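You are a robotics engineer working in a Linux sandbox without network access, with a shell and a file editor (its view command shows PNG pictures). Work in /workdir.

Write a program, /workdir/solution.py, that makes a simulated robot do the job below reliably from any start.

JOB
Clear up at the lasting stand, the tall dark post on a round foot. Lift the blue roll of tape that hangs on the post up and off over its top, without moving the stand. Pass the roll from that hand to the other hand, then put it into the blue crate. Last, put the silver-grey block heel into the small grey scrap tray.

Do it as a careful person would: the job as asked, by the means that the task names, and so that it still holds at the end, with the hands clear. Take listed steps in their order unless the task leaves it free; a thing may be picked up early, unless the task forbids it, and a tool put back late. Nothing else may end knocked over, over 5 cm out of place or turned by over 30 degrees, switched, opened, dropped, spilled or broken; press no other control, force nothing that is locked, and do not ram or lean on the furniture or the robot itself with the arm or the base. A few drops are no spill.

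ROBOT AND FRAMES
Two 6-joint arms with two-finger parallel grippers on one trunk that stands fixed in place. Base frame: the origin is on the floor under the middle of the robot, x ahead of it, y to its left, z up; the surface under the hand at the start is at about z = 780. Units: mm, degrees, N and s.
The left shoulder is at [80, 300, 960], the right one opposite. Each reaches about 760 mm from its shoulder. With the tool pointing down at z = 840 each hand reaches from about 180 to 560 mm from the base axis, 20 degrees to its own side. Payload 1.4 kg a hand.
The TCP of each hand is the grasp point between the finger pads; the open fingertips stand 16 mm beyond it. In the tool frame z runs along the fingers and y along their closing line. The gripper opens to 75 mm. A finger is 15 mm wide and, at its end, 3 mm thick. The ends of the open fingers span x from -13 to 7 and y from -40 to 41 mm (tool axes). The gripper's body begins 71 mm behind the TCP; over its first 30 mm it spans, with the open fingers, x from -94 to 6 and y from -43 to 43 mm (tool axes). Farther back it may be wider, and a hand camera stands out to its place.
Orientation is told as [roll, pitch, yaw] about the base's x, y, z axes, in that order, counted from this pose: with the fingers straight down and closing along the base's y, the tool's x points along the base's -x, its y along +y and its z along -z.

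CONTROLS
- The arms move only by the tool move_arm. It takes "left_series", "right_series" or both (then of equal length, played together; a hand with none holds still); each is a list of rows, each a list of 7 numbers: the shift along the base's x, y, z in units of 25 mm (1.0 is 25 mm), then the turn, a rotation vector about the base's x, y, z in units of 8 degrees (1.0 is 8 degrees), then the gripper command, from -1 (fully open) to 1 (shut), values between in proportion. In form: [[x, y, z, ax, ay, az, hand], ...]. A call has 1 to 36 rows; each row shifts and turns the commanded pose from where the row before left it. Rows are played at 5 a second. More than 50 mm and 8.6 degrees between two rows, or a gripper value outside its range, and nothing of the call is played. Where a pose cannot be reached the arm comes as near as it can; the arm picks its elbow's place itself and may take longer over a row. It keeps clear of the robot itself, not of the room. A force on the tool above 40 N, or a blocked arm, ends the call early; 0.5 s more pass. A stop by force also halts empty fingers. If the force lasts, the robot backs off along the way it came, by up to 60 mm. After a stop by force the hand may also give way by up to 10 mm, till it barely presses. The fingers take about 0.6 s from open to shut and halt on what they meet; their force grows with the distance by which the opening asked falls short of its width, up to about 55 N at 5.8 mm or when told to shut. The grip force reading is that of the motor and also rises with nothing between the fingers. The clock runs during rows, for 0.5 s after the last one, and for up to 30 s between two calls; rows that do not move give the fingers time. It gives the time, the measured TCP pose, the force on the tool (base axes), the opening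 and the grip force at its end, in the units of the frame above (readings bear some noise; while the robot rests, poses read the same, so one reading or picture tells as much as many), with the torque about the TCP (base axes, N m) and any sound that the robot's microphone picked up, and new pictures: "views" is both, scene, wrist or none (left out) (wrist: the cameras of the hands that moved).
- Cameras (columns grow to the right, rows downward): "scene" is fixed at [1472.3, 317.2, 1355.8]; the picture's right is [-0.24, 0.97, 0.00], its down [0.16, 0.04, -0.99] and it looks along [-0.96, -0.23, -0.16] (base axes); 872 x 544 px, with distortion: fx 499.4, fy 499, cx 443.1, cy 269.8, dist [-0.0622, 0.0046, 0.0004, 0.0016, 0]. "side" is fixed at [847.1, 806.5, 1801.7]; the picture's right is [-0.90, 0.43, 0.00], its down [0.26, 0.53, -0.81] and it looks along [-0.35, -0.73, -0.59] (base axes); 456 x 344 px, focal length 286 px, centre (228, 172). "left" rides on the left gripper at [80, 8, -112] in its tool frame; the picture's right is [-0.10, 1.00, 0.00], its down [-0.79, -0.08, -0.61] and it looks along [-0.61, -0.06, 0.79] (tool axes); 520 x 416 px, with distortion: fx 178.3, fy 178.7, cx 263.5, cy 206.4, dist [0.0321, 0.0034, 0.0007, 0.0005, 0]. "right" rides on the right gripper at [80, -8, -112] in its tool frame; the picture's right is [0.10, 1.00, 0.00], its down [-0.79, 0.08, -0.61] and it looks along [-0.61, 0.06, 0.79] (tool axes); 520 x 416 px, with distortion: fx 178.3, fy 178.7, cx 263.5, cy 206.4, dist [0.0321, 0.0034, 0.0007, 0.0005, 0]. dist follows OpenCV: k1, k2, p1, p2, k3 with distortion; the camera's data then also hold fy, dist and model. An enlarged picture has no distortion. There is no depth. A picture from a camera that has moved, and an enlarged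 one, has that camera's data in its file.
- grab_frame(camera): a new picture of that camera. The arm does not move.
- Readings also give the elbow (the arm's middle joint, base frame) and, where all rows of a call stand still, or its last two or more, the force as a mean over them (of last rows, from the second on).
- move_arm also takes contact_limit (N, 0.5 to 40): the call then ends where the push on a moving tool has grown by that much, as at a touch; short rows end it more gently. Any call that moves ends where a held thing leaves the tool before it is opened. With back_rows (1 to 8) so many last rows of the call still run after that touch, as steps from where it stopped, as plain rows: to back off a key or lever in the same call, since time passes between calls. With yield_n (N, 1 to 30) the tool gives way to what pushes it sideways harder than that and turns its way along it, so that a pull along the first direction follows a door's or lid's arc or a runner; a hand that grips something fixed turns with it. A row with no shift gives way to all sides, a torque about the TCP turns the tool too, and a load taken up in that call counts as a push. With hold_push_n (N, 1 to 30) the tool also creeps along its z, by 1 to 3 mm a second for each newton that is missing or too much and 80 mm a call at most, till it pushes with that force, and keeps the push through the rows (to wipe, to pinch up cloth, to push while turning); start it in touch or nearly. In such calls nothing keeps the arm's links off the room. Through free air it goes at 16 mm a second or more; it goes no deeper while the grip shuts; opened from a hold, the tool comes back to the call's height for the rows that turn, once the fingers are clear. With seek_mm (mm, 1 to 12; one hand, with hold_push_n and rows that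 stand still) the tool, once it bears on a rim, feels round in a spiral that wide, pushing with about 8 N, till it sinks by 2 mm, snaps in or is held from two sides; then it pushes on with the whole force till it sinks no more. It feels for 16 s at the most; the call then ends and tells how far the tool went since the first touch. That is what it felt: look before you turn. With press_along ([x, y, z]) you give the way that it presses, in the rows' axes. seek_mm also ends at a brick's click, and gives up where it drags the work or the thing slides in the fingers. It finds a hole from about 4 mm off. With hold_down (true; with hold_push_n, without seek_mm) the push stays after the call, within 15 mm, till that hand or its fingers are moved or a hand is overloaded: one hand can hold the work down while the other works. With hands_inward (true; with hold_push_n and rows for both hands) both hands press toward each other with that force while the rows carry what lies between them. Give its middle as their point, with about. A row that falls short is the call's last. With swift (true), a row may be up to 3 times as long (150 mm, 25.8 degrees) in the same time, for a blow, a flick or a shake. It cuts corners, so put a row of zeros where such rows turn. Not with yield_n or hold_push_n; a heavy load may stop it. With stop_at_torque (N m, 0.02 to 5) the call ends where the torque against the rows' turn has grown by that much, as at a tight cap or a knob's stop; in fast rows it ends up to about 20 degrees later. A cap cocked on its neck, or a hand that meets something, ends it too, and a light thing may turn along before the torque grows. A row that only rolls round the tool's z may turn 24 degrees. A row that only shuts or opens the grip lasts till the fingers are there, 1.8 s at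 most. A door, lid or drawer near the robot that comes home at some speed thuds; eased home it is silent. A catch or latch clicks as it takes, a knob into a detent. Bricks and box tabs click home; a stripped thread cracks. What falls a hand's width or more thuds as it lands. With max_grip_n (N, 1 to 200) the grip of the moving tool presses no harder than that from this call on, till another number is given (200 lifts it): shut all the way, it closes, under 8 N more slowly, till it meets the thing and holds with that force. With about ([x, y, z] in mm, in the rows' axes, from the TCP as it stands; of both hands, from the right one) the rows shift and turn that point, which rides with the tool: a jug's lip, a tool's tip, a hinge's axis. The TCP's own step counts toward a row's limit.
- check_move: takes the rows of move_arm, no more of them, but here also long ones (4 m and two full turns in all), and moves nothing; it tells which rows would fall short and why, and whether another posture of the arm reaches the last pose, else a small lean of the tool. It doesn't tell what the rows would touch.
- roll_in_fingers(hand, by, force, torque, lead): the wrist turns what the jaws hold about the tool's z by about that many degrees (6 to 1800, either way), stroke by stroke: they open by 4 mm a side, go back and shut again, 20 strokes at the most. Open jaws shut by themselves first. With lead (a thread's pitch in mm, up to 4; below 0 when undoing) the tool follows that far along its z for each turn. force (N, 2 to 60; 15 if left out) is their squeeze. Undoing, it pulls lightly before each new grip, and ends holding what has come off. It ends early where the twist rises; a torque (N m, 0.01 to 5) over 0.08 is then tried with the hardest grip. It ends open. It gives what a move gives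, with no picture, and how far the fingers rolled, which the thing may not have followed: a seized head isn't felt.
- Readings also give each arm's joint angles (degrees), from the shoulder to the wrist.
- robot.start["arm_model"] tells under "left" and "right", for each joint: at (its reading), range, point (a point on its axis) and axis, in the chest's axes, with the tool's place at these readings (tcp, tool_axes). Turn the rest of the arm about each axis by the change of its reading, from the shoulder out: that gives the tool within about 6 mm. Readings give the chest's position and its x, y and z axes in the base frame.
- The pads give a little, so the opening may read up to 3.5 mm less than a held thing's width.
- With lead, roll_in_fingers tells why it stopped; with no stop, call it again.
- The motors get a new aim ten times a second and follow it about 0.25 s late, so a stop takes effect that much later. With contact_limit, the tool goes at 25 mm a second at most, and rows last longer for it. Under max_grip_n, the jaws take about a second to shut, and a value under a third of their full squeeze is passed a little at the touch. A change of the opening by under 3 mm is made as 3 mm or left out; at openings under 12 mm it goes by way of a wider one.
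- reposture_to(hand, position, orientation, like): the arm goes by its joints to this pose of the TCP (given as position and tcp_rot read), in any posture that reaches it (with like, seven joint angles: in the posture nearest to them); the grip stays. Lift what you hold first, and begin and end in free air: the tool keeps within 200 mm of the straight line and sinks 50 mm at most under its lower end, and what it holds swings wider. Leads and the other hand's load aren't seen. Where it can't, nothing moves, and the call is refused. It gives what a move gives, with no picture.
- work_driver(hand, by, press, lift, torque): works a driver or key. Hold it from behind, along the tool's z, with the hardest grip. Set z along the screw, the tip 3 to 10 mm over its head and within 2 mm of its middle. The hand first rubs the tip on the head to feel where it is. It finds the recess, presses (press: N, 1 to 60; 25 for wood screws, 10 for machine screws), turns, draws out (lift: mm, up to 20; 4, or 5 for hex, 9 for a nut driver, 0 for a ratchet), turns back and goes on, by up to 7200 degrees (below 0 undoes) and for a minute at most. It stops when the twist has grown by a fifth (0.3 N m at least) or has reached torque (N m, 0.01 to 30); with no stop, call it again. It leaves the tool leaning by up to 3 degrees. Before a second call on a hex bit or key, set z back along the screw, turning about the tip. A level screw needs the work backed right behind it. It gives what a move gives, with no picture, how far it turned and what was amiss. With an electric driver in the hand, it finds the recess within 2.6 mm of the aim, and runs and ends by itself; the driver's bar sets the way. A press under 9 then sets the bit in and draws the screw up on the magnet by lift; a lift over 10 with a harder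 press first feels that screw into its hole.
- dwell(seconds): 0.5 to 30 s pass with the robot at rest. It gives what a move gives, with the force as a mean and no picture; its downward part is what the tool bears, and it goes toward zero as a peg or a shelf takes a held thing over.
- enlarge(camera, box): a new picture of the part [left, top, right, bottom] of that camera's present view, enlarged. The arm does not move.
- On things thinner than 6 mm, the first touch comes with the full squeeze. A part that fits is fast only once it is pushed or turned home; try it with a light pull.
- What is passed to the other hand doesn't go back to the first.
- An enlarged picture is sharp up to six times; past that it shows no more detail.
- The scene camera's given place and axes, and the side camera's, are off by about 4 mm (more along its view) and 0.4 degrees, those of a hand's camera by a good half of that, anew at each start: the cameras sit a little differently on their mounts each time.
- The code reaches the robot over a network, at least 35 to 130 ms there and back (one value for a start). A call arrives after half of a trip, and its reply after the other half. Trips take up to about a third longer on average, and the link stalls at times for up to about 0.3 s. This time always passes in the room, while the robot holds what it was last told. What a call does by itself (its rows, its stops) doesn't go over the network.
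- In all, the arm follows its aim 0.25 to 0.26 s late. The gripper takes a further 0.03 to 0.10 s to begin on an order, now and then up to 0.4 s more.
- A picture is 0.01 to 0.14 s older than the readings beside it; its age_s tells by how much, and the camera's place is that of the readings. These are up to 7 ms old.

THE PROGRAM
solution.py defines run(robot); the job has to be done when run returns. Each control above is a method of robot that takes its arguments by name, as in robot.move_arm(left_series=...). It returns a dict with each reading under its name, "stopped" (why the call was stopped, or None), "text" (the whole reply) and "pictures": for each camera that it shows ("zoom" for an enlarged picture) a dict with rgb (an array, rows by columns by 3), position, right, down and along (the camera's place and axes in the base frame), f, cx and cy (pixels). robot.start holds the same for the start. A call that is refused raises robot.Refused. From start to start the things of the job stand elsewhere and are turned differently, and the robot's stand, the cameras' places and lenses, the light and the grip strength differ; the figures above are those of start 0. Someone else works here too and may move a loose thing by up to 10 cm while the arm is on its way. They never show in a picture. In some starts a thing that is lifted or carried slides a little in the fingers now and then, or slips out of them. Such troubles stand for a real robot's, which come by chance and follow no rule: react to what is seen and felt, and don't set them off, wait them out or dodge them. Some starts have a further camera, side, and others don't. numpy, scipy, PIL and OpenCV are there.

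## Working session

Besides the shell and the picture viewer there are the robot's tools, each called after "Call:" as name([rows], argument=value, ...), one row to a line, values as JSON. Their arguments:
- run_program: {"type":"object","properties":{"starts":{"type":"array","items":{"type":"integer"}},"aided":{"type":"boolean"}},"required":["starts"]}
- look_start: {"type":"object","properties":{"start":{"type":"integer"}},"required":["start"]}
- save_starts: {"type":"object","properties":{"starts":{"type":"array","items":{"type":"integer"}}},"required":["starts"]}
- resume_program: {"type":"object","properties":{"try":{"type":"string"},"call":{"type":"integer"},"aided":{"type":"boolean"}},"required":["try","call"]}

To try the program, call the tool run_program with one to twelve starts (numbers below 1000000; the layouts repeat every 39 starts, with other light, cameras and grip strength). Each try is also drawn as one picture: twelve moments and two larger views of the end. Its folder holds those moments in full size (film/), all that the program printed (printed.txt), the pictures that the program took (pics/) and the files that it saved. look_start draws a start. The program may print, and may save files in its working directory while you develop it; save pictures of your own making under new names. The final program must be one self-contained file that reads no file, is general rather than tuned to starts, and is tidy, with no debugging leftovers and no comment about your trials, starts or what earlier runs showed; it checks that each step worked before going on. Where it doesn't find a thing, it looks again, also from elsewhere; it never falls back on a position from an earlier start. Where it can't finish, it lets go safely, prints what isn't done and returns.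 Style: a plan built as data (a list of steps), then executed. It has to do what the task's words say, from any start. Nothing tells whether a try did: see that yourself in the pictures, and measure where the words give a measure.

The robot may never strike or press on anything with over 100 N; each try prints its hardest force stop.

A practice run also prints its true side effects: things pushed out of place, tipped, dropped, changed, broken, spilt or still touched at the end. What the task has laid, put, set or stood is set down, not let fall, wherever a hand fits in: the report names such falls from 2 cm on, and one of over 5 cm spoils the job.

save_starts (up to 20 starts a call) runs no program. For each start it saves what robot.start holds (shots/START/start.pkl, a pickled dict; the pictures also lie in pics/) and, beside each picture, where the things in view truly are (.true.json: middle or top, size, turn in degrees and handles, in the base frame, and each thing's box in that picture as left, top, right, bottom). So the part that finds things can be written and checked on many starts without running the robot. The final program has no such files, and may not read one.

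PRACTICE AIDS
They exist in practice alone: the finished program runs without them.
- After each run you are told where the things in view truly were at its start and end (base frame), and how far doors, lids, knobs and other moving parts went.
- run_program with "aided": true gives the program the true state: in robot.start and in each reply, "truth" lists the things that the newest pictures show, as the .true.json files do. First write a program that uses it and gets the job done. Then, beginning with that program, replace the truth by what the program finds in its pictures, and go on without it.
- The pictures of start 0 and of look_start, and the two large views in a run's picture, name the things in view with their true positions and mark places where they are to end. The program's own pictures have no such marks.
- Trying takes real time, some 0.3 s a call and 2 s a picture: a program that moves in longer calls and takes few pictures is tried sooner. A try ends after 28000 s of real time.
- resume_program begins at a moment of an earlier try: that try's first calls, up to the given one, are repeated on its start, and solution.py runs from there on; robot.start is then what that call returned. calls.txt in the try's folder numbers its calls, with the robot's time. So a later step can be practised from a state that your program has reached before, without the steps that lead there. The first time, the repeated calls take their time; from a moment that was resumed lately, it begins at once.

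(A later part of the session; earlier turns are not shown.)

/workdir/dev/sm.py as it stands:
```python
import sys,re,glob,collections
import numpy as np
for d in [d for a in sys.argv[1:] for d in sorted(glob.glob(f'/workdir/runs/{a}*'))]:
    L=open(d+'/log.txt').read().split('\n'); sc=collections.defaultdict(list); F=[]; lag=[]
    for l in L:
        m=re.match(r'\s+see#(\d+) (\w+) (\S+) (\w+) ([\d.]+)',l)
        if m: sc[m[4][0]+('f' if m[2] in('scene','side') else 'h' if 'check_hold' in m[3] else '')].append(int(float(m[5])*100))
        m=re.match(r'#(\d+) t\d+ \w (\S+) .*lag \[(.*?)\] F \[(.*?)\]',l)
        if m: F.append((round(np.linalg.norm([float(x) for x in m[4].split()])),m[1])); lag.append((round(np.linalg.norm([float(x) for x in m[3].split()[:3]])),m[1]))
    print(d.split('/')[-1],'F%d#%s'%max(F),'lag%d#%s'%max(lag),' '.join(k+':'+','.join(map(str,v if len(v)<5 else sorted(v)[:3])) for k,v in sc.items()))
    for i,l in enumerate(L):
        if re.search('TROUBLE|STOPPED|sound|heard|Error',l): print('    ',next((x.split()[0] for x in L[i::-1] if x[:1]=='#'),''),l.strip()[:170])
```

```bash
cd /workdir/dev && python3 sm.py 012
```

```text
012_start11 F7#75 lag26#102 Cf:73,75,84 Rf:80,62 Pf:52 C:85,65,78 R:18,21,40 Rh:46,48,52 Ph:61,61,60 Tf:67,90 T:80,72,68 Hf:90,76 H:77,79,79 Hh:78,81
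     #56 TROUBLE the roll isn't seen before the hand
012_start12 F9#1 lag28#83 Cf:83,84,89 Rf:68,85 Pf:51 C:81,72,83 R:19,64,71 Rh:44,52,72 Ph:62,59,61 Tf:63,74 T:80,70,69 Hf:88,76 H:78,78,79 Hh:74,66
012_start13 F6#59 lag16#44 Cf:66,67,76 Rf:68,87 Pf:61 C:88,71,79 R:25,30,43 Rh:53,62,65 Ph:66,57,55 Tf:36,33,71,70 T:71,66,66 Hf:88,77 H:72,77,77 Hh:75,75
     #107 TROUBLE the heel isn't where it was
012_start15 F12#120 lag27#84 Cf:78,80,87 Rf:71,47,75 Pf:59 C:71,71,82 R:60,66,69 Rh:57,62,67 Ph:66,60,66 Tf:67,81 T:86,59,68 Hf:83,75 H:78,78,79 Hh:77,75
012_start16 F27#75 lag51#76 Cf:88,87,89,88 Rf:82,66,56 Pf:28,53 C:87,73,73 R:42,43,57 Rh:64,71,92 Ph:14,17,17
     #51 TROUBLE the right arm is held back
     #64 TROUBLE the right arm is held back
     #77 TROUBLE the right arm is held back
     #90 TROUBLE the right arm is held back
     #103 TROUBLE the right arm is held back
     #116 TROUBLE the right arm is held back
012_start17 F7#124 lag15#40 Cf:87,87,92 Rf:67,86 Pf:46 C:85,76,85 R:23,56,65 Rh:34,61,77 Ph:66,57,62 Tf:61,71 T:81,64,65 Hf:85,76 H:76,78,78 Hh:76,76
012_start18 F11#87 lag30#88 Cf:73,73,79 Rf:25,34,63 Pf:25,57 C:81,73,80 R:18,60,74 Rh:52,61,62 Ph:61,57,61 Tf:56,88 T:79,70,69 Hf:88,76 H:75,77,79 Hh:76,75
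012_start19 F8#140 lag13#101 Cf:68,70,78 Rf:73,87 Pf:59 C:85,76,91 R:18,24,63 Rh:31,54,73 Ph:56,59,61 Tf:49,76 T:85,74,70 Hf:88,77 H:73,79,79 Hh:73,77
     #55 TROUBLE the roll isn't where it was
012_start20 F10#82 lag32#82 Cf:53,54,65 Rf:56,86 Pf:57 C:85,76,88 R:34,54,61 Rh:34,51,72 Ph:61,59,65 Tf:27,35,42 T:85,73,69 Hf:86,75,87,77 H:75,77,77 Hh:78,74
     #113 STOPPED stopped in row 7 (right hand): the held thing left the tool; the commanded pose is now the measured one
     #113 TROUBLE the heel has left the right hand
012_start28 F10#84 lag18#41 Cf:81,82,87 Rf:70,86 Pf:55 C:87,74,88 R:26,68,71 Rh:50,64,74 Ph:61,56,62 Tf:53,68 T:79 Hf:16,17,17 H:20,21,22 Hh:32
     #102 TROUBLE the heel isn't where it was
     #124 STOPPED stopped in row 10 (right hand): the held thing left the tool; the commanded pose is now the measured one
     #124 heard thud, thud
     #124 TROUBLE the heel has left the right hand
     #202 TROUBLE the heel isn't found
     #258 TROUBLE the right hand has no room
     #326 TROUBLE the heel isn't found
     #402 TROUBLE the heel isn't found
```

```bash
cd /workdir/runs && sed -n '/^#1[5-9] /,/^#52 /p' 012_start16/log.txt | cut -c1-170 | sed 's/<take_hanging_roll//;s/<lift_off//;s/check_hold<centre_on_post<unthread/cop/' | grep -v set_opening | head -52; ls 012_start16/o0[2-5]*.jpg | xargs -n1 basename | tr '\n' ' '
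```

```text
#17 t31 l travel<travel<fold 15 [ 319.5  299.7 1015.9] lag [-0.   0.3 -0.5 -0.3 -0.4 -0.3] F [ 2.6 -1.1  1.9] w 75.0
#18 t37 r travel<travel<look_at 21 [ 357.3  -97.5 1168.6] lag [ 0.8  1.9  3.   0.3 -0.6  0.6] F [-0.9 -0.3 -1.7] w 75.0
  see#19 scene sight<spot<calibrate CRATE 0.88 [578.2 252.9 941.4] n [-0.01, 0.01, 1.0] d [ -9.1   3.8 -11.   -0.1  -1.1   1. ]
  offset right [-0.7 -2.  -1.4 -0.7 -1.2  1.9]
  see#20 right sight<spot<calibrate CRATE 0.73 [572.  249.2 898.1] n [0.04, 0.08, 1.0] d [ -6.2  -3.7 -43.3  -4.1   2.5  -1.4]
#21 t43 r travel<travel<look_at 21 [ 361.4 -323.  1285.7] lag [-1.2 -1.6  4.9  0.1 -0.9 -0.6] F [-0.3  0.6 -1.1] w 75.0
  offset right [-0.6 -3.6 -0.6 -0.6 -0.1  2.6]
  see#22 right sight<spot<calibrate ROLL 0.67 [ 517.9 -338.4 1228.4] n [0.42, 0.48, -0.77] d [13.3  4.5 -0.4  7.4 20.7 25.4]
#23 t48 r travel<travel<look_at 13 [ 341.7 -273.1 1295.3] lag [-1.   0.3  0.9 -0.  -0.2 -0.5] F [ 0.9 -2.1 -4. ] w 75.0
  see#24 right sight<spot<calibrate ROLL 0.43 [ 514.4 -354.8 1228.3] n [0.32, 0.55, -0.77] d [  4.1 -11.9  -3.5   2.5   5.3   5.8]
  see#25 right search<spot<calibrate ROLL 0.58 [ 517.  -356.5 1228.9] n [-0.35, -0.56, 0.75] d [-10.9   3.9   0.7  33.   40.1  44. ]
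  see#26 right sight<search<spot ROLL 0.42 [ 514.5 -354.8 1228.2] n [-0.32, -0.55, 0.77] d [-2.6  1.7 -0.7 -0.8  1.7  0.5]
#27 t55 r travel<travel<look_at 21 [ 354.5 -345.4 1277.5] lag [ 0.7  1.   0.9 -0.3 -0.2  0.3] F [ 0.5  0.4 -1.1] w 75.0
  offset right [-0.7 -2.8 -0.7 -1.3 -0.1  3. ]
  see#28 right sight<spot<calibrate ROLL 0.74 [ 512.9 -333.6 1233.9] n [0.45, 0.49, -0.75] d [ 2.6  9.2  2.2  0.8  0.1 -0.5]
#30 t64 r travel<travel<grasp 25 [ 391.8 -277.5 1200.6] lag [-0.5  1.1 -3.  -0.3  0.3 -0.3] F [ 1.2 -1.1  2.1] w 60.1
  see#31 right sight<spot<grasp ROLL 0.92 [ 533.8 -343.3 1243.2] n [-0.44, -0.48, 0.76] d [16.3 -7.4  9.3  2.   3.8 -5.2]
#32 t66 r slide<grasp 5 [ 425.3 -300.8 1204.4] lag [ 2.8  2.3  1.5  0.2 -0.   0.5] F [-2.8  0.5 -1.6] w 60.1
#33 t67 r slide<grasp 3 [ 443.1 -305.3 1213.6] lag [ 3.2  1.7  2.   0.3 -0.1  0.7] F [-3.1 -0.3 -2. ] w 60.1
#34 t69 r slide<grasp 2 [ 456.2 -310.1 1217. ] lag [ 2.   1.2  3.   0.1 -0.3  0.2] F [-3.3  0.  -2.6] w 60.1
  see#35 right sight<spot<grasp ROLL 0.91 [ 530.8 -345.  1242.9] n [-0.44, -0.48, 0.76] d [-2.9 -1.8 -0.4 -0.7 -0.9  1.6]
#36 t70 r slide<grasp 2 [ 462.  -319.6 1220.5] lag [ 3.1  1.4  2.1  0.3 -0.7  0.5] F [-3.2 -0.3  0.5] w 60.1
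#37 t72 r slide<grasp 2 [ 474.5 -323.2 1222.1] lag [ 2.5  1.1  3.4  0.4 -0.9  0.6] F [-2.5 -0.2 -0.5] w 60.1
#38 t73 r slide<grasp 1 [ 482.3 -327.  1228.4] lag [ 2.8  1.3  1.5  0.2 -0.3  0.5] F [-3.5 -0.1 -2. ] w 60.1
  see#40 right sight<grasp ROLL 0.61 [ 530.1 -346.  1243.6] n [-0.43, -0.49, 0.76] d [-0.8 -1.   0.7 -3.8 -3.9  7.7]
  see#41 right cop ROLL 0.64 [ 530.  -346.  1243.5] n [-0.43, -0.49, 0.76] d [-0.1  0.  -0.1 -5.9 -6.8 10.6]
  see#41 right cop POST 0.26 [ 504.8 -340.7 1274.2] n [0.0, 0.04, 1.0] d [ 4.1  2.8  0.3 -2.2  0.1 -0. ]
#42 t77 r slide<unthread 4 [ 479.8 -327.7 1232.4] lag [-0.   1.3  2.3 -0.6  0.6  0.2] F [ 0.7  0.  -3. ] w 24.5
#43 t79 r slide<unthread 6 [ 470.5 -328.3 1241.3] lag [ 0.2  1.4  0.9 -0.8  0.9  0.2] F [-0.1 -0.4 -3.2] w 24.5
#44 t82 r slide<unthread 6 [ 465.2 -328.5 1248.6] lag [-1.   1.1 -0.4 -0.7  1.5  0.2] F [ 2.4 -0.6 -2.1] w 24.5
  see#45 right cop ROLL 0.71 [ 514.8 -344.2 1256.5] n [-0.22, -0.23, 0.95] d [ 0.   0.2 -0.5 -0.3 -0.3  0.9]
  see#45 right cop POST 0.17 [ 495.1 -344.3 1262.8] n [0.01, 0.01, 1.0] d [ -5.5  -0.8 -11.   -0.6   0.6  -0. ]
#46 t84 r slide<unthread 6 [ 460.  -329.4 1257.6] lag [-4.3  1.5 -1.  -1.2  1.9  0. ] F [ 5.7 -1.8 -0.7] w 24.4
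#47 t86 r slide<unthread 6 [ 456.6 -330.9 1266.4] lag [-10.9   3.7  -1.4  -1.9   2.6  -0.1] F [13.7 -4.9  0.5] w 24.4
  see#48 right cop ROLL 0.93 [ 508.3 -345.4 1267.3] n [-0.02, -0.01, 1.0] d [ 1.   0.1  0.2 -0.1 -0.2 -0.1]
  see#48 right cop POST 0.30 [ 495.2 -345.5 1280.5] n [0.01, 0.02, 1.0] d [-5.4 -2.   6.6 -1.4  0.3  0. ]
#49 t88 r slide<unthread 3 [ 454.6 -331.3 1269.6] lag [-16.    6.3   8.9  -1.8   1.6  -0.2] F [18.3 -8.9 -1.9] w 24.4
#50 t90 r slide<unthread 4 [ 454.  -330.7 1275.4] lag [-19.6   8.2  29.2  -1.   -2.7   0.5] F [15.1 -9.4 -4.8] w 24.4
#51 t92 r slide<unthread 3 [ 456.2 -331.6 1274.9] lag [-2.2  1.   0.7 -0.1  0.  -0. ] F [3.  1.4 2.1] w 24.4
TROUBLE the right arm is held back
#52 t93 l regroup<carry_out<run 0 [ 318.8  300.5 1014.7] lag [ 0.7 -0.5  0.7 -0.3 -0.4 -0.3] F [ 1.5 -1.   0.3] w 75.0
o020_CRATE.jpg o022_ROLL.jpg o024_ROLL.jpg o025_ROLL.jpg o026_ROLL.jpg o028_ROLL.jpg o031_ROLL.jpg o035_ROLL.jpg o040_ROLL.jpg o041_ROLL_POST.jpg o045_ROLL_POST.jpg o048_ROLL_POST.jpg o054_ROLL_POST.jpg o058_ROLL_POST.jpg 
```

```bash
cd /workdir/runs && grep -E "see#([0-9]|1[01]) " 012_start16/log.txt 012_start18/log.txt | grep -v CRATE| cut -c9-175; sed -n '/^#11[0-9] /,/^#12[5] /p' 012_start28/log.txt | cut -c1-170 | sed 's/<put_into//;s/<pick_up//' | tail -12;  sed -n '/^#11[0-3] /,/^#114 /p' 012_start20/log.txt | cut -c1-170; grep -E "see#1[12][0-9]" 012_start20/log.txt | head -5 | cut -c1-150; ls 012_start28/o1[0-2]*.jpg 012_start16/o00*.jpg 012_start16/o01[01]*| xargs -n1 basename | tr '\n' ' '
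```

```text
t16/log.txt:  see#6 scene search<survey_with<survey ROLL 0.82 [ 816.9  -95.9 1339.6] n [0.01, -0.16, -0.99] d [-75.  489.7  30.8  75.7  52.9  -2.5]
t16/log.txt:  see#7 scene sight<search<survey_with ROLL 0.66 [ 818.2 -102.5 1342. ] n [0.0, -0.13, -0.99] d [ 1.3 -6.7  2.5  1.5  0.7  1.6]
t16/log.txt:  see#8 scene sight<survey_with<survey POST 0.28 [ 816.4  -97.6 1395. ] n [-0.0, -0.02, 1.0] d [-1.7  0.9  8.   1.1 -0.2  0. ]
t16/log.txt:  see#9 scene sight<search<survey_with ROLL 0.56 [ 504.6 -342.9 1228.8] n [0.81, 0.11, -0.58] d [ 0.6 -1.   0.8  7.1  0.9 -4.8]
t16/log.txt:  see#10 scene sight<survey_with<survey POST 0.53 [ 499.7 -347.3 1276.1] n [-0.0, 0.0, 1.0] d [-0.9 -3.8  2.3 -0.  -0.2 -0. ]
t18/log.txt:  see#6 scene search<survey_with<survey ROLL 0.63 [ 960.   357.5 1260.4] n [0.1, -0.07, -0.99] d [-123.4  778.7    8.6   89.9   21.2  -23.7]
t18/log.txt:  see#7 scene sight<search<survey_with ROLL 0.76 [ 992.5  212.5 1278.7] n [0.01, -0.1, -1.0] d [  32.5 -145.    18.3   -1.4    5.3    0.2]
t18/log.txt:  see#8 scene sight<survey_with<survey POST 0.25 [ 992.1  214.5 1323.5] n [-0.0, -0.04, 1.0] d [-0.1 -2.  -0.2  2.6 -0.3  0. ]
t18/log.txt:  see#9 scene sight<search<survey_with ROLL 0.25 [ 512.8 -338.3 1235.1] n [0.39, 0.52, -0.76] d [ 7.9 -5.1  4.2  1.5  4.4  2.1]
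t18/log.txt:  see#10 scene sight<search<survey_with ROLL 0.34 [1073.9 -402.5 1253. ] n [-0.02, -0.03, -1.0] d [ 0.9 -2.4  1.1  0.1 -1.3 -1.9]
t18/log.txt:  see#11 side search<survey_with<survey ROLL 0.86 [ 515.2 -342.8 1241.5] n [-0.44, -0.5, 0.75] d [ -9.9   3.9 -19.1   3.6 -25.4 -22.4]
  see#399 side search<spot<find HEEL 0.86 [687.  275.8 845.6] n [-0.02, 0.05, 1.0] d [  4.9   6.    8.6  -1.4  -3.5 -92.9]
  see#400 side sight<search<spot HEEL 0.39 [678.  278.4 853.5] n [-0.02, 0.02, 1.0] d [-9.   2.6  7.9 -2.1 -0.1 94.3]
  see#401 side sight<search<spot HEEL 0.52 [888.6 342.8 827.3] n [-0.02, 0.04, 1.0] d [ -2.7  -7.  -12.8  -2.5  -1.4  -1.7]
#402 t537 r travel<travel<look_at 13 [ 510.8  -57.7 1031.3] lag [ 1.8  0.2 -5.8 -0.4  0.1 -0.2] F [ 0.4 -1.7  1.4] w 75.0
  see#403 right search<spot<find HEEL 0.46 [576.4 -20.5 828.1] n [0.11, 0.04, 0.99] d [  6.3 263.7  -8.9  -6.1   3.5 -79.6]
  see#404 right sight<search<spot HEEL 0.27 [576.2 -21.5 824.9] n [0.02, 0.09, 1.0] d [-0.2 -1.  -3.2 -4.9  1.1  1.5]
TROUBLE the heel isn't found
#405 t539 l regroup<carry_out<run 0 [ 319.5  297.7 1016.1] lag [ 0.1  2.4 -0.5 -0.1  0.1  0.4] F [0.2 0.3 0. ] w 39.5
#406 t540 r regroup<carry_out<run 0 [ 510.7  -57.5 1031.2] lag [ 1.9 -0.  -5.7 -0.4  0.1 -0.2] F [-0.2 -0.8  1.1] w 75.0
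#407 t542 l travel<travel<carry_out 5 [ 319.6  297.2 1016. ] lag [-0.   2.9 -0.4 -0.1  0.   0.3] F [0.  1.1 0.6] w 39.5
#408 t548 r travel<travel<carry_out 22 [ 323.2 -299.2 1018.2] lag [-3.5 -0.8 -2.6  0.1  0.3  0. ] F [2.6 0.3 1.1] w 75.0
cpu 116.767478721
#110 t198 r slide<grasp<pick_up 2 [ 474.1 -288.8  845.3] lag [ 4.   1.  -0.3  0.3 -0.6  0.2] F [-4.3  0.6 -0.2] w 74.6
#111 t199 r slide<grasp<pick_up 2 [ 481.3 -291.5  835.9] lag [ 3.2  0.2 -0.9  0.4 -0.2  0.3] F [-3.3  0.2  0.4] w 74.6
#112 t201 r slide<grasp<pick_up 2 [ 486.2 -295.4  827.2] lag [ 3.3  0.8 -0.5  0.2 -0.1  0.2] F [-3.5 -0.5  1. ] w 74.6
#113 t203 r set_opening<grasp<pick_up 0 [ 488.3 -295.2  827.6] lag [ 1.2  0.6 -1.   0.3 -0.   0.2] F [-2.8  0.3  1.3] w 58.3
  see#114 right sight<grasp<pick_up HEEL 0.77 [ 485.1 -291.6  836.2] n [0.0, 0.0, 1.0] d [ 1.2  1.6 -0.4 -0.1  0.1  2.9]
   STOPPED stopped in row 7 (right hand): the held thing left the tool; the commanded pose is now the measured one
TROUBLE the heel has left the right hand
#116 t207 r slide<pick_up<put_into 6 [ 485.3 -294.1  869. ] lag [0. 0. 0. 0. 0. 0.] F [-0.3 -0.4 -0.1] w 0.0
#117 t208 l regroup<carry_out<run 0 [ 320.9  299.  1015.7] lag [-1.3  0.9 -0.   0.1  0.3  0.9] F [0.4 0.3 0.1] w 39.7
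#118 t209 r regroup<carry_out<run 0 [ 485.3 -294.1  869. ] lag [0. 0. 0. 0. 0. 0.] F [-0.4  0.6 -1.2] w 0.0
#119 t211 r slide<regroup<carry_out 7 [ 453.9 -278.7  914.5] lag [-3.6 -0.6  1.   0.1 -0.  -0.3] F [ 3.3 -1.3  0.2] w 0.0
#120 t214 r set_opening<regroup<carry_out 0 [ 453.5 -278.6  914.2] lag [-3.2 -0.7  1.3  0.  -0.1 -0.4] F [ 1.9 -0.1 -0.1] w 74.3
  see#121 scene search<spot<find HEEL 0.87 [ 508.3 -297.1  838.2] n [0.02, -0.0, 1.0] d [0.9 1.1 1.2 0.1 1.3 2.2]
  see#122 scene sight<search<spot HEEL 0.77 [ 508.5 -295.6  839.3] n [0.0, -0.01, 1.0] d [0.2 1.5 1.1 0.6 0.3 0.5]
#123 t218 r travel<travel<look_at 7 [ 444.3 -256.9  959.7] lag [ 0.5  0.4  4.6  0.  -0.9 -0.4] F [ 1.  -0.2 -1. ] w 74.3
  see#124 right sight<spot<find HEEL 0.77 [ 494.2 -303.2  839.3] n [0.01, -0.0, 1.0] d [-14.3  -7.5  -0.1   0.3   0.8  -1. ]
#125 t220 r set_opening<grasp<pick_up 0 [ 444.4 -256.8  959.9] lag [ 0.4  0.3  4.4  0.  -0.9 -0.4] F [ 1.8 -0.9 -0.9] w 74.3
#126 t224 r travel<travel<grasp 9 [ 450.9 -266.9  887.4] lag [-0.1 -1.  -2.9 -0.2  0.1 -0.4] F [-0.4 -2.2  0.8] w 74.3
  see#127 right sight<spot<grasp HEEL 0.79 [ 492.  -304.1  837.7] n [0.0, -0.0, 1.0] d [-2.2 -0.9 -1.6  0.2  0.2  0.6]
#128 t226 r slide<grasp<pick_up 2 [ 457.4 -275.7  874.8] lag [-0.8 -1.4 -5.4 -0.1  0.6  0.2] F [-0.6  0.9  1.9] w 74.3
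#129 t227 r slide<grasp<pick_up 2 [ 463.3 -284.4  858.1] lag [ 2.3 -0.7 -2.3  0.2 -0.   0.2] F [-1.6  0.3  1.3] w 74.3
#130 t228 r slide<grasp<pick_up 2 [ 472.2 -290.4  850.3] lag [ 4.3  0.2 -0.3  0.1 -0.1  0.2] F [-2.7 -0.6  0.5] w 74.3
  see#131 right sight<spot<grasp HEEL 0.81 [ 492.2 -306.5  837. ] n [0.0, 0.0, 1.0] d [ 0.2 -2.5 -0.7 -0.1  0.1 -0.6]
#132 t230 r slide<grasp<pick_up 2 [ 483.9 -297.4  844.1] lag [ 2.4 -0.2 -1.8  0.1 -0.  -0.2] F [-3.5 -1.6 -0.1] w 74.3
#133 t232 r slide<grasp<pick_up 2 [ 488.2 -303.4  834.1] lag [ 3.2 -0.2 -1.1  0.1 -0.2  0.2] F [-3.9  0.3  1. ] w 74.3
#134 t233 r slide<grasp<pick_up 2 [ 496.4 -307.7  827.7] lag [ 1.7 -0.5 -0.9 -0.1 -0.2  0.3] F [-2.9 -0.1  0.6] w 74.3
#135 t235 r set_opening<grasp<pick_up 0 [ 496.9 -307.4  828. ] lag [ 1.2 -0.8 -1.2  0.1 -0.3  0.1] F [-3.4  0.6  0.2] w 58.6
  see#136 right sight<grasp<pick_up HEEL 0.81 [ 493.4 -306.   836.7] n [0.0, 0.01, 1.0] d [ 1.2  0.5 -0.3 -0.4  0.2  5.3]
#137 t238 r slide<pick_up<put_into 6 [ 493.1 -307.6  867. ] lag [ 4.7 -0.6 10.1  0.2 -1.5 -0. ] F [ 0.5  0.6 -2.8] w 58.6
  see#138 right check_hold<set_down<put_into HEEL 0.78 [ 489.8 -306.   875.5] n [0.03, 0.01, 1.0] d [-0.   0.2 -0.2 -0.1  0.1 -0. ]
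#139 t243 r travel<travel<set_down 18 [ 495.6 -106.   880.7] lag [ 2.1  1.5  1.  -0.2 -0.6  0.1] F [-3.3 -2.9 -0.4] w 58.4
  see#140 right check_hold<set_down<put_into HEEL 0.74 [ 491.7 -107.3  889.3] n [0.01, -0.01, 1.0] d [-0.4 -0.2  0.1  0.1 -0.   0. ]
  see#141 right sight<spot<check_place TRAY 0.73 [ 491.7 -107.5  815.9] n [-0.0, -0.01, 1.0] d [-2.5 -1.6 -0.2  0.3 -0.  -0. ]
#142 t246 r slide<set_down<put_into 4 [ 497.  -105.9  866.9] lag [ 0.8  1.4 -2.7 -0.4 -0.6 -0. ] F [0.3 0.  0.3] w 58.4
#143 t248 r slide<set_down<put_into 4 [ 496.1 -104.5  849.4] lag [ 0.4 -0.1 -2.7 -0.3 -0.3 -0.2] F [-0.2  0.3  1.6] w 58.4
#144 t249 r slide<set_down<put_into 3 [ 495.5 -106.1  840.3] lag [ 0.5 -0.  -3.7 -0.1 -0.2 -0.2] F [ 0.5 -0.2  1.1] w 58.4
#145 t250 r lower_till_borne<set_down<put_into 1 [ 495.  -106.3  836.4] lag [ 0.9  0.2 -3.8 -0.1 -0.3 -0.2] F [ 0.8 -0.2  0.7] w 58.4
#146 t251 r lower_till_borne<set_down<put_into 1 [ 495.3 -107.2  831.8] lag [ 0.5  1.  -3.1 -0.  -0.3 -0.1] F [-0.6  0.2  1.5] w 58.4
#147 t252 r lower_till_borne<set_down<put_into 1 [ 494.6 -106.4  828.3] lag [ 1.2  0.2 -3.6 -0.  -0.3 -0.2] F [0.3 0.6 1.5] w 58.4
#148 t253 r lower_till_borne<set_down<put_into 1 [ 495.5 -106.   824.5] lag [ 0.3 -0.2 -3.8 -0.1 -0.2 -0.2] F [-1.3 -0.1  0.4] w 58.4
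#149 t254 r lower_till_borne<set_down<put_into 1 [ 497.7 -105.5  824.4] lag [-1.9 -0.7 -7.8 -0.5  0.4 -0.1] F [-1.  -0.4  3.1] w 58.4
#150 t255 r lower_till_borne<set_down<put_into 1 [ 499.2 -104.1  824.2] lag [ -3.3  -2.1 -11.7  -0.8   1.   -0.1] F [0.5 0.5 3.9] w 58.4
#151 t256 r lower_till_borne<set_down<put_into 1 [ 499.4 -103.9  825. ] lag [-3.5 -2.3 -5.5 -0.8  1.  -0.1] F [ 0.8 -0.5 -0.2] w 58.4
#152 t258 r set_opening<let_go<set_down 0 [ 497.  -105.2  823.1] lag [-1.2 -1.1 -3.4 -0.4  0.4 -0.2] F [0.2 0.2 0.8] w 72.4
#153 t260 r slide<let_go<set_down 2 [ 494.9 -106.8  828.4] lag [ 3.   1.7  7.6  0.6 -1.2 -0.2] F [ 1.   0.5 -1.6] w 72.4
#154 t261 r slide<let_go<set_down 3 [ 500.  -103.5  857. ] lag [ 2.4  1.2  7.6  0.6 -1.1 -0.2] F [ 0.3  0.2 -2.2] w 72.4
#155 t263 r slide<let_go<set_down 3 [ 499.4 -103.3  884.3] lag [ 2.4  0.6  8.3  0.6 -0.9 -0.3] F [-0.2 -0.1 -3. ] w 72.4
  see#156 right sight<spot<put_into HEEL 0.75 [ 496.7 -102.6  835. ] n [0.01, -0.01, 1.0] d [ 1.5  2.6  1.5  0.3  0.4 -5.6]
  see#157 right sight<spot<check_place TRAY 0.69 [ 491.9 -107.4  816.8] n [-0.0, -0.01, 1.0] d [ 0.3  0.1  0.9  0.4 -0.   0. ]
#158 t269 r travel<travel<fold 19 [ 320.2 -299.8 1017.6] lag [-0.6 -0.2 -1.9  0.2  0.2  0.2] F [-0.1  1.2  0.1] w 72.4
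cpu 29.039477643
  see#114 right sight<grasp<pick_up HEEL 0.77 [ 485.1 -291.6  836.2] n [0.0, 0.0, 1.0] d [ 1.2  1.6 -0.4 -0.1  0.1  2.9]
  see#121 scene search<spot<find HEEL 0.87 [ 508.3 -297.1  838.2] n [0.02, -0.0, 1.0] d [0.9 1.1 1.2 0.1 1.3 2.2]
  see#122 scene sight<search<spot HEEL 0.77 [ 508.5 -295.6  839.3] n [0.0, -0.01, 1.0] d [0.2 1.5 1.1 0.6 0.3 0.5]
  see#124 right sight<spot<find HEEL 0.77 [ 494.2 -303.2  839.3] n [0.01, -0.0, 1.0] d [-14.3  -7.5  -0.1   0.3   0.8  -1. ]
  see#127 right sight<spot<grasp HEEL 0.79 [ 492.  -304.1  837.7] n [0.0, -0.0, 1.0] d [-2.2 -0.9 -1.6  0.2  0.2  0.6]
o005_CRATE.jpg o006_ROLL.jpg o007_ROLL.jpg o008_POST.jpg o009_ROLL.jpg o010_POST.jpg o100_HEEL.jpg o103_HEEL.jpg o104_HEEL.jpg o105_HEEL.jpg o111_HEEL.jpg o114_HEEL.jpg o118_HEEL.jpg o123_HEEL.jpg o125_HEEL.jpg 
```

```bash
cd /workdir/dev; wc -l p*.py hooks.py; cat p1_geom.py p2_kin.py
```

```text
  160 p1_geom.py
  129 p2_kin.py
   66 p3_ring.py
  248 p3_vis.py
  167 p4_things.py
  181 p5_arm.py
  537 p6_job.py
   71 hooks.py
 1559 total
"""Clear up at the lasting stand: roll off the post, hand to hand, into the crate; heel into the tray.

Lengths are in mm and angles in degrees, in the robot's base frame unless said otherwise.
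"""
from collections import namedtuple
from contextlib import suppress
from itertools import cycle

import cv2
import numpy as np
from scipy.ndimage import map_coordinates
from scipy.optimize import least_squares
from scipy.spatial import cKDTree
from scipy.spatial.transform import Rotation

# ---------------------------------------------------------------- geometry

X, Y, Z = np.eye(3)
TOOL_DOWN = np.diag([-1.0, 1.0, -1.0])


def norm(v):
    return np.linalg.norm(v, axis=-1)


def unit(v):
    v = np.asarray(v, float)
    return v / (norm(v)[..., None] + 1e-12)


def rot(vector):
    """Rotation matrices of rotation vectors."""
    vector = np.asarray(vector, float)
    return Rotation.from_rotvec(vector.reshape(-1, 3), degrees=True).as_matrix().reshape(*vector.shape, 3)


def rotvec(matrix):
    return Rotation.from_matrix(matrix).as_rotvec(degrees=True)


def heading(angle):
    """Level unit vectors at these angles from the x axis."""
    a = np.radians(angle)
    return np.stack([np.cos(a), np.sin(a), np.zeros_like(a)], -1)


def bearing(v):
    return np.degrees(np.arctan2(v[..., 1], v[..., 0]))


def axes(z, y):
    """The rotation with this z axis whose y axis lies nearest to y."""
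    z, y = np.broadcast_arrays(unit(z), np.asarray(y, float))
    x = unit(np.cross(y, z))
    return np.stack([x, np.cross(z, x), z], -1)


def tilt_to(z):
    """The smallest rotation that takes the upright to this direction."""
    return rot(unit(np.cross(Z, z)) * np.degrees(np.arccos(np.clip(z[2], -1, 1))))


def pose(position=(0, 0, 0), rotation=np.eye(3)):
    """4 x 4 poses; both arguments may be stacks."""
    position = np.asarray(position, float)
    T = np.zeros(np.broadcast_shapes(position.shape[:-1], rotation.shape[:-2]) + (4, 4))
    T[..., :3, :3], T[..., :3, 3], T[..., 3, 3] = rotation, position, 1
    return T


def inv(T):
    return np.linalg.inv(T)


def place(T):
    return T[..., :3, 3]


def apply(T, points):
    return np.asarray(points, float) @ np.swapaxes(T[..., :3, :3], -1, -2) + T[..., None, :3, 3]


def gap(A, B):
    """The shift and the turn that lead from pose A to pose B."""
    turn = rotvec(B[..., :3, :3] @ np.swapaxes(A[..., :3, :3], -1, -2))
    return np.concatenate([place(B) - place(A), turn], -1)


def distance_of_poses(A, B):
    """In mm, with a turn counted by what it does 40 mm from its axis."""
    return norm(gap(A, B) * [1, 1, 1, 0.7, 0.7, 0.7])


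def moved(T, step):
    """Pose T after a shift and a turn about its own origin."""
    step = np.asarray(step, float)
    return pose(place(T) + step[..., :3], rot(step[..., 3:]) @ T[..., :3, :3])


def shifted(T, shift):
    return pose(shift) @ T


def backed(T, distance):
    """Tool poses drawn back along the fingers."""
    return T @ pose([0, 0, -distance])


def glide(A, B, mm=15.0, degrees=4.0):
    """Poses along the straight way from A to B, without A."""
    step = gap(A, B)
    n = int(max(norm(step[:3]) / mm, norm(step[3:]) / degrees)) + 1
    return moved(A, np.outer(np.arange(1, n + 1) / n, step))


def grid(*values):
    """Every combination of the values, as flat arrays."""
    return [g.ravel().astype(float) for g in np.meshgrid(*values, indexing="ij")]


class Camera:
    """A picture with its camera; pixel (0, 0) is the middle of the first pixel."""

    def __init__(self, picture):
        self.rgb = picture["rgb"]
        self.height, self.width = self.rgb.shape[:2]
        turn = np.column_stack([picture["right"], picture["down"], picture["along"]])
        self.T = pose(picture["position"], Rotation.from_matrix(turn).as_matrix())
        self.f = float(picture["f"])
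        self.K = np.array([[self.f, 0, picture["cx"] - 0.5],
                           [0, picture.get("fy", self.f), picture["cy"] - 0.5], [0, 0, 1]])
        self.dist = np.array(picture.get("dist", np.zeros(5)), float)

    @property
    def eye(self):
        return place(self.T)

    def project(self, points):
        p = (np.asarray(points, float) - self.eye) @ self.T[:3, :3]
        x, y = np.moveaxis(p[..., :2] / np.maximum(p[..., 2:], 1e-3), -1, 0)
        k1, k2, p1, p2, k3 = self.dist
        r = np.minimum(x * x + y * y, 5.0)
        scale = 1 + r * (k1 + r * (k2 + r * k3))
        u = x * scale + 2 * p1 * x * y + p2 * (r + 2 * x * x)
        v = y * scale + 2 * p2 * x * y + p1 * (r + 2 * y * y)
        return np.stack([u, v], -1) * np.diag(self.K)[:2] + self.K[:2, 2]

    def rays(self, pixels):
        flat = cv2.undistortPoints(np.asarray(pixels, float).reshape(-1, 1, 2), self.K, self.dist)[:, 0]
        return unit(np.column_stack([flat, np.ones(len(flat))]) @ self.T[:3, :3].T)

    def on_level(self, pixels, z):
        """Where the rays of these pixels meet the level z; far away if they don't."""
        rays = self.rays(pixels)
        return self.eye + rays * ((z - self.eye[2]) / np.minimum(rays[:, 2], -1e-3))[:, None]

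    def shows(self, pixels, border=3):
        return ((pixels >= border) & (pixels < [self.width - border, self.height - border])).all(-1)


# ---------------------------------------------------------------- the arms' shape

JOINTS = [0, 1, 3, 4, 5, 6]  # the places in a reading that belong to real joints
OPEN = 75.0


def hand_balls(opening):
    """Balls (x, y, z, radius in the tool frame) that cover a gripper and its camera."""
    finger = [(-2, 1, 10, 7), (-5, 3, -2, 10), (-10, 6, -18, 15), (-14, 13, -42, 21),
              (-45, 14, -50, 23), (-78, 16, -60, 20), (-14, 16, -64, 21)]
    balls = [(x, s * (opening / 2 + y), z, r) for x, y, z, r in finger for s in (1, -1)]
    balls += [(x, y, -76, 22) for x in (-15, -72) for y in (-25, 25)]
    balls += [(-44, 0, -105, 33), (-44, 0, -135, 33), (-44, 0, -168, 36),
              (10, 0, -122, 14), (45, 0, -122, 14), (85, 0, -120, 26)]
    return np.array(balls, float)


class Chain:
    """The kinematics of one arm; joint vectors may be stacks."""

    def __init__(self, start, side):
        model = start["arm_model"][side]
        chest = pose(start["chest position"], np.array(start["chest axes"]).T)
        self.zero = np.array(model["at"])[JOINTS]
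        self.low, self.high = np.array(model["range"])[JOINTS].T
        self.points = apply(chest, np.array(model["point"])[JOINTS])
        self.axes = unit(np.array(model["axis"])[JOINTS] @ chest[:3, :3].T)
        self.tool = chest @ pose(model["tcp"], Rotation.from_matrix(np.array(model["tool_axes"]).T).as_matrix())
        self.base = self.points[0]
        self.bends = np.arange(0.0, 180.0, 5.0)
        points = self.state(np.outer(self.bends, [0, 0, 1, 0, 0, 0]))[1]
        reaches = norm(points[:, 3] - points[:, 1])
        self.reserves = np.maximum.accumulate(reaches) - reaches  # what each bend of the elbow leaves in hand

    def links(self, q):
        """How each link has moved from where it was at the model's readings."""
        T, out = np.eye(4), []
        for i, (point, axis) in enumerate(zip(self.points, self.axes)):
            R = rot((q[..., i, None] - self.zero[i]) * axis)
            T = T @ pose(point - R @ point, R)
            out.append(T)
        return np.stack(out, -3)

    def forward(self, q):
        return self.links(q)[..., -1, :, :] @ self.tool

    def state(self, q):
        """The tool's pose, and a point and the direction of each joint's axis."""
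        L = self.links(q)
        points = np.einsum("...kij,kj->...ki", L[..., :3, :3], self.points) + place(L)
        return L[..., -1, :, :] @ self.tool, points, np.einsum("...kij,kj->...ki", L[..., :3, :3], self.axes)

    def inverse(self, T, seed=None, rounds=30):
        """Joints for these poses, and their slack (-inf: out of reach)."""
        if seed is None:
            seed = np.zeros(T.shape[:-2] + (6,)) + [0, 10, 90, 20, 90, 0]
            seed[..., 0] = bearing(place(T) - 150 * T[..., :3, 2] - self.base) * self.axes[0, 2]
        q = np.broadcast_to(seed, T.shape[:-2] + (6,)).astype(float)
        weight = np.array([1, 1, 1, 3, 3, 3])
        for _ in range(rounds):
            tool, points, directions = self.state(q)
            error = gap(tool, T) * weight
            if np.abs(error).max() < 0.02:
                break
            swing = np.radians(np.cross(directions, place(tool)[..., None, :] - points))
            Jt = np.concatenate([swing, directions], -1) * weight
            step = np.linalg.solve(Jt @ np.swapaxes(Jt, -1, -2) + 0.02 * np.eye(6), Jt @ error[..., None])[..., 0]
            step *= np.minimum(1, 25 / (np.abs(step).max(-1, keepdims=True) + 1e-9))
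            q = q + step
            q[..., :5] = np.clip(q[..., :5], self.low[:5], self.high[:5])
            q[..., 5] = (q[..., 5] + 180) % 360 - 180
        return q, np.where((norm(error) < 0.5) & (np.abs(q[..., 5]) < self.high[5]), self.slack(q), -np.inf)

    def slack(self, q):
        """About how many mm the tool can go before a joint is at its limit, folded or stretched."""
        margin = np.array([0, 0, 12, 0, 10, 0])
        degrees = np.minimum(q - self.low - margin, self.high - margin - q).min(-1)
        return np.minimum(3 * degrees, np.interp(q[..., 2], self.bends, self.reserves))

    def balls(self, q, on_tool):
        """Centres and radii of balls that cover the arm and the given balls on its tool."""
        tool, points, directions = self.state(q)
        shoulder, elbow, wrist, motor = (points[..., k, :] for k in (1, 2, 3, 4))
        centres = [shoulder + (elbow - shoulder) * s for s in (0.5, 0.75, 1.0)]
        centres += [elbow + (wrist - elbow) * s for s in (0.2, 0.4, 0.6, 0.8, 1.0)]
        centres += [motor + 0.6 * (motor - apply(tool, [[-44, 0, -166]])[..., 0, :])]
        radii = [40, 42, 55, 55, 45, 42, 40, 44, 48]
        return (np.concatenate([np.stack(centres, -2), apply(tool, on_tool[:, :3])], -2),
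                np.concatenate([radii, on_tool[:, 3]]))


# Obstacles are functions that give the distance of points from them.

def box(T, half):
    back = inv(T)

    def distance(points):
        d = np.abs(points @ back[:3, :3].T + place(back)) - half
        return norm(np.maximum(d, 0)) + np.minimum(d.max(-1), 0)
    return distance


def tube(T, radius, bottom, top, hole=-np.inf):
    back = inv(T)

    def distance(points):
        p = points @ back[:3, :3].T + place(back)
        r, z = norm(p[..., :2]), p[..., 2]
        d = np.stack([np.maximum(r - radius, hole - r), np.maximum(z - top, bottom - z)], -1)
        return norm(np.maximum(d, 0)) + np.minimum(d.max(-1), 0)
    return distance


def walls(T, length, width, height, thickness):
    """The four walls of an open box whose pose is the middle of its rim."""
    t = thickness / 2
    sides = [((s * (length / 2 - t), 0), (t, width / 2)) for s in (1, -1)]
    sides += [((0, s * (width / 2 - t)), (length / 2, t)) for s in (1, -1)]
    return [box(T @ pose([*middle, -height / 2]), [*half, height / 2]) for middle, half in sides]


def cluster(centres, radii):
    def distance(points):
        squares = (points ** 2).sum(-1)[..., None] + (centres ** 2).sum(-1)[..., None, :]
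        squares = squares - 2 * points @ np.swapaxes(centres, -1, -2)
        return (np.sqrt(np.abs(squares)) - radii).min(-1)
    return distance
```

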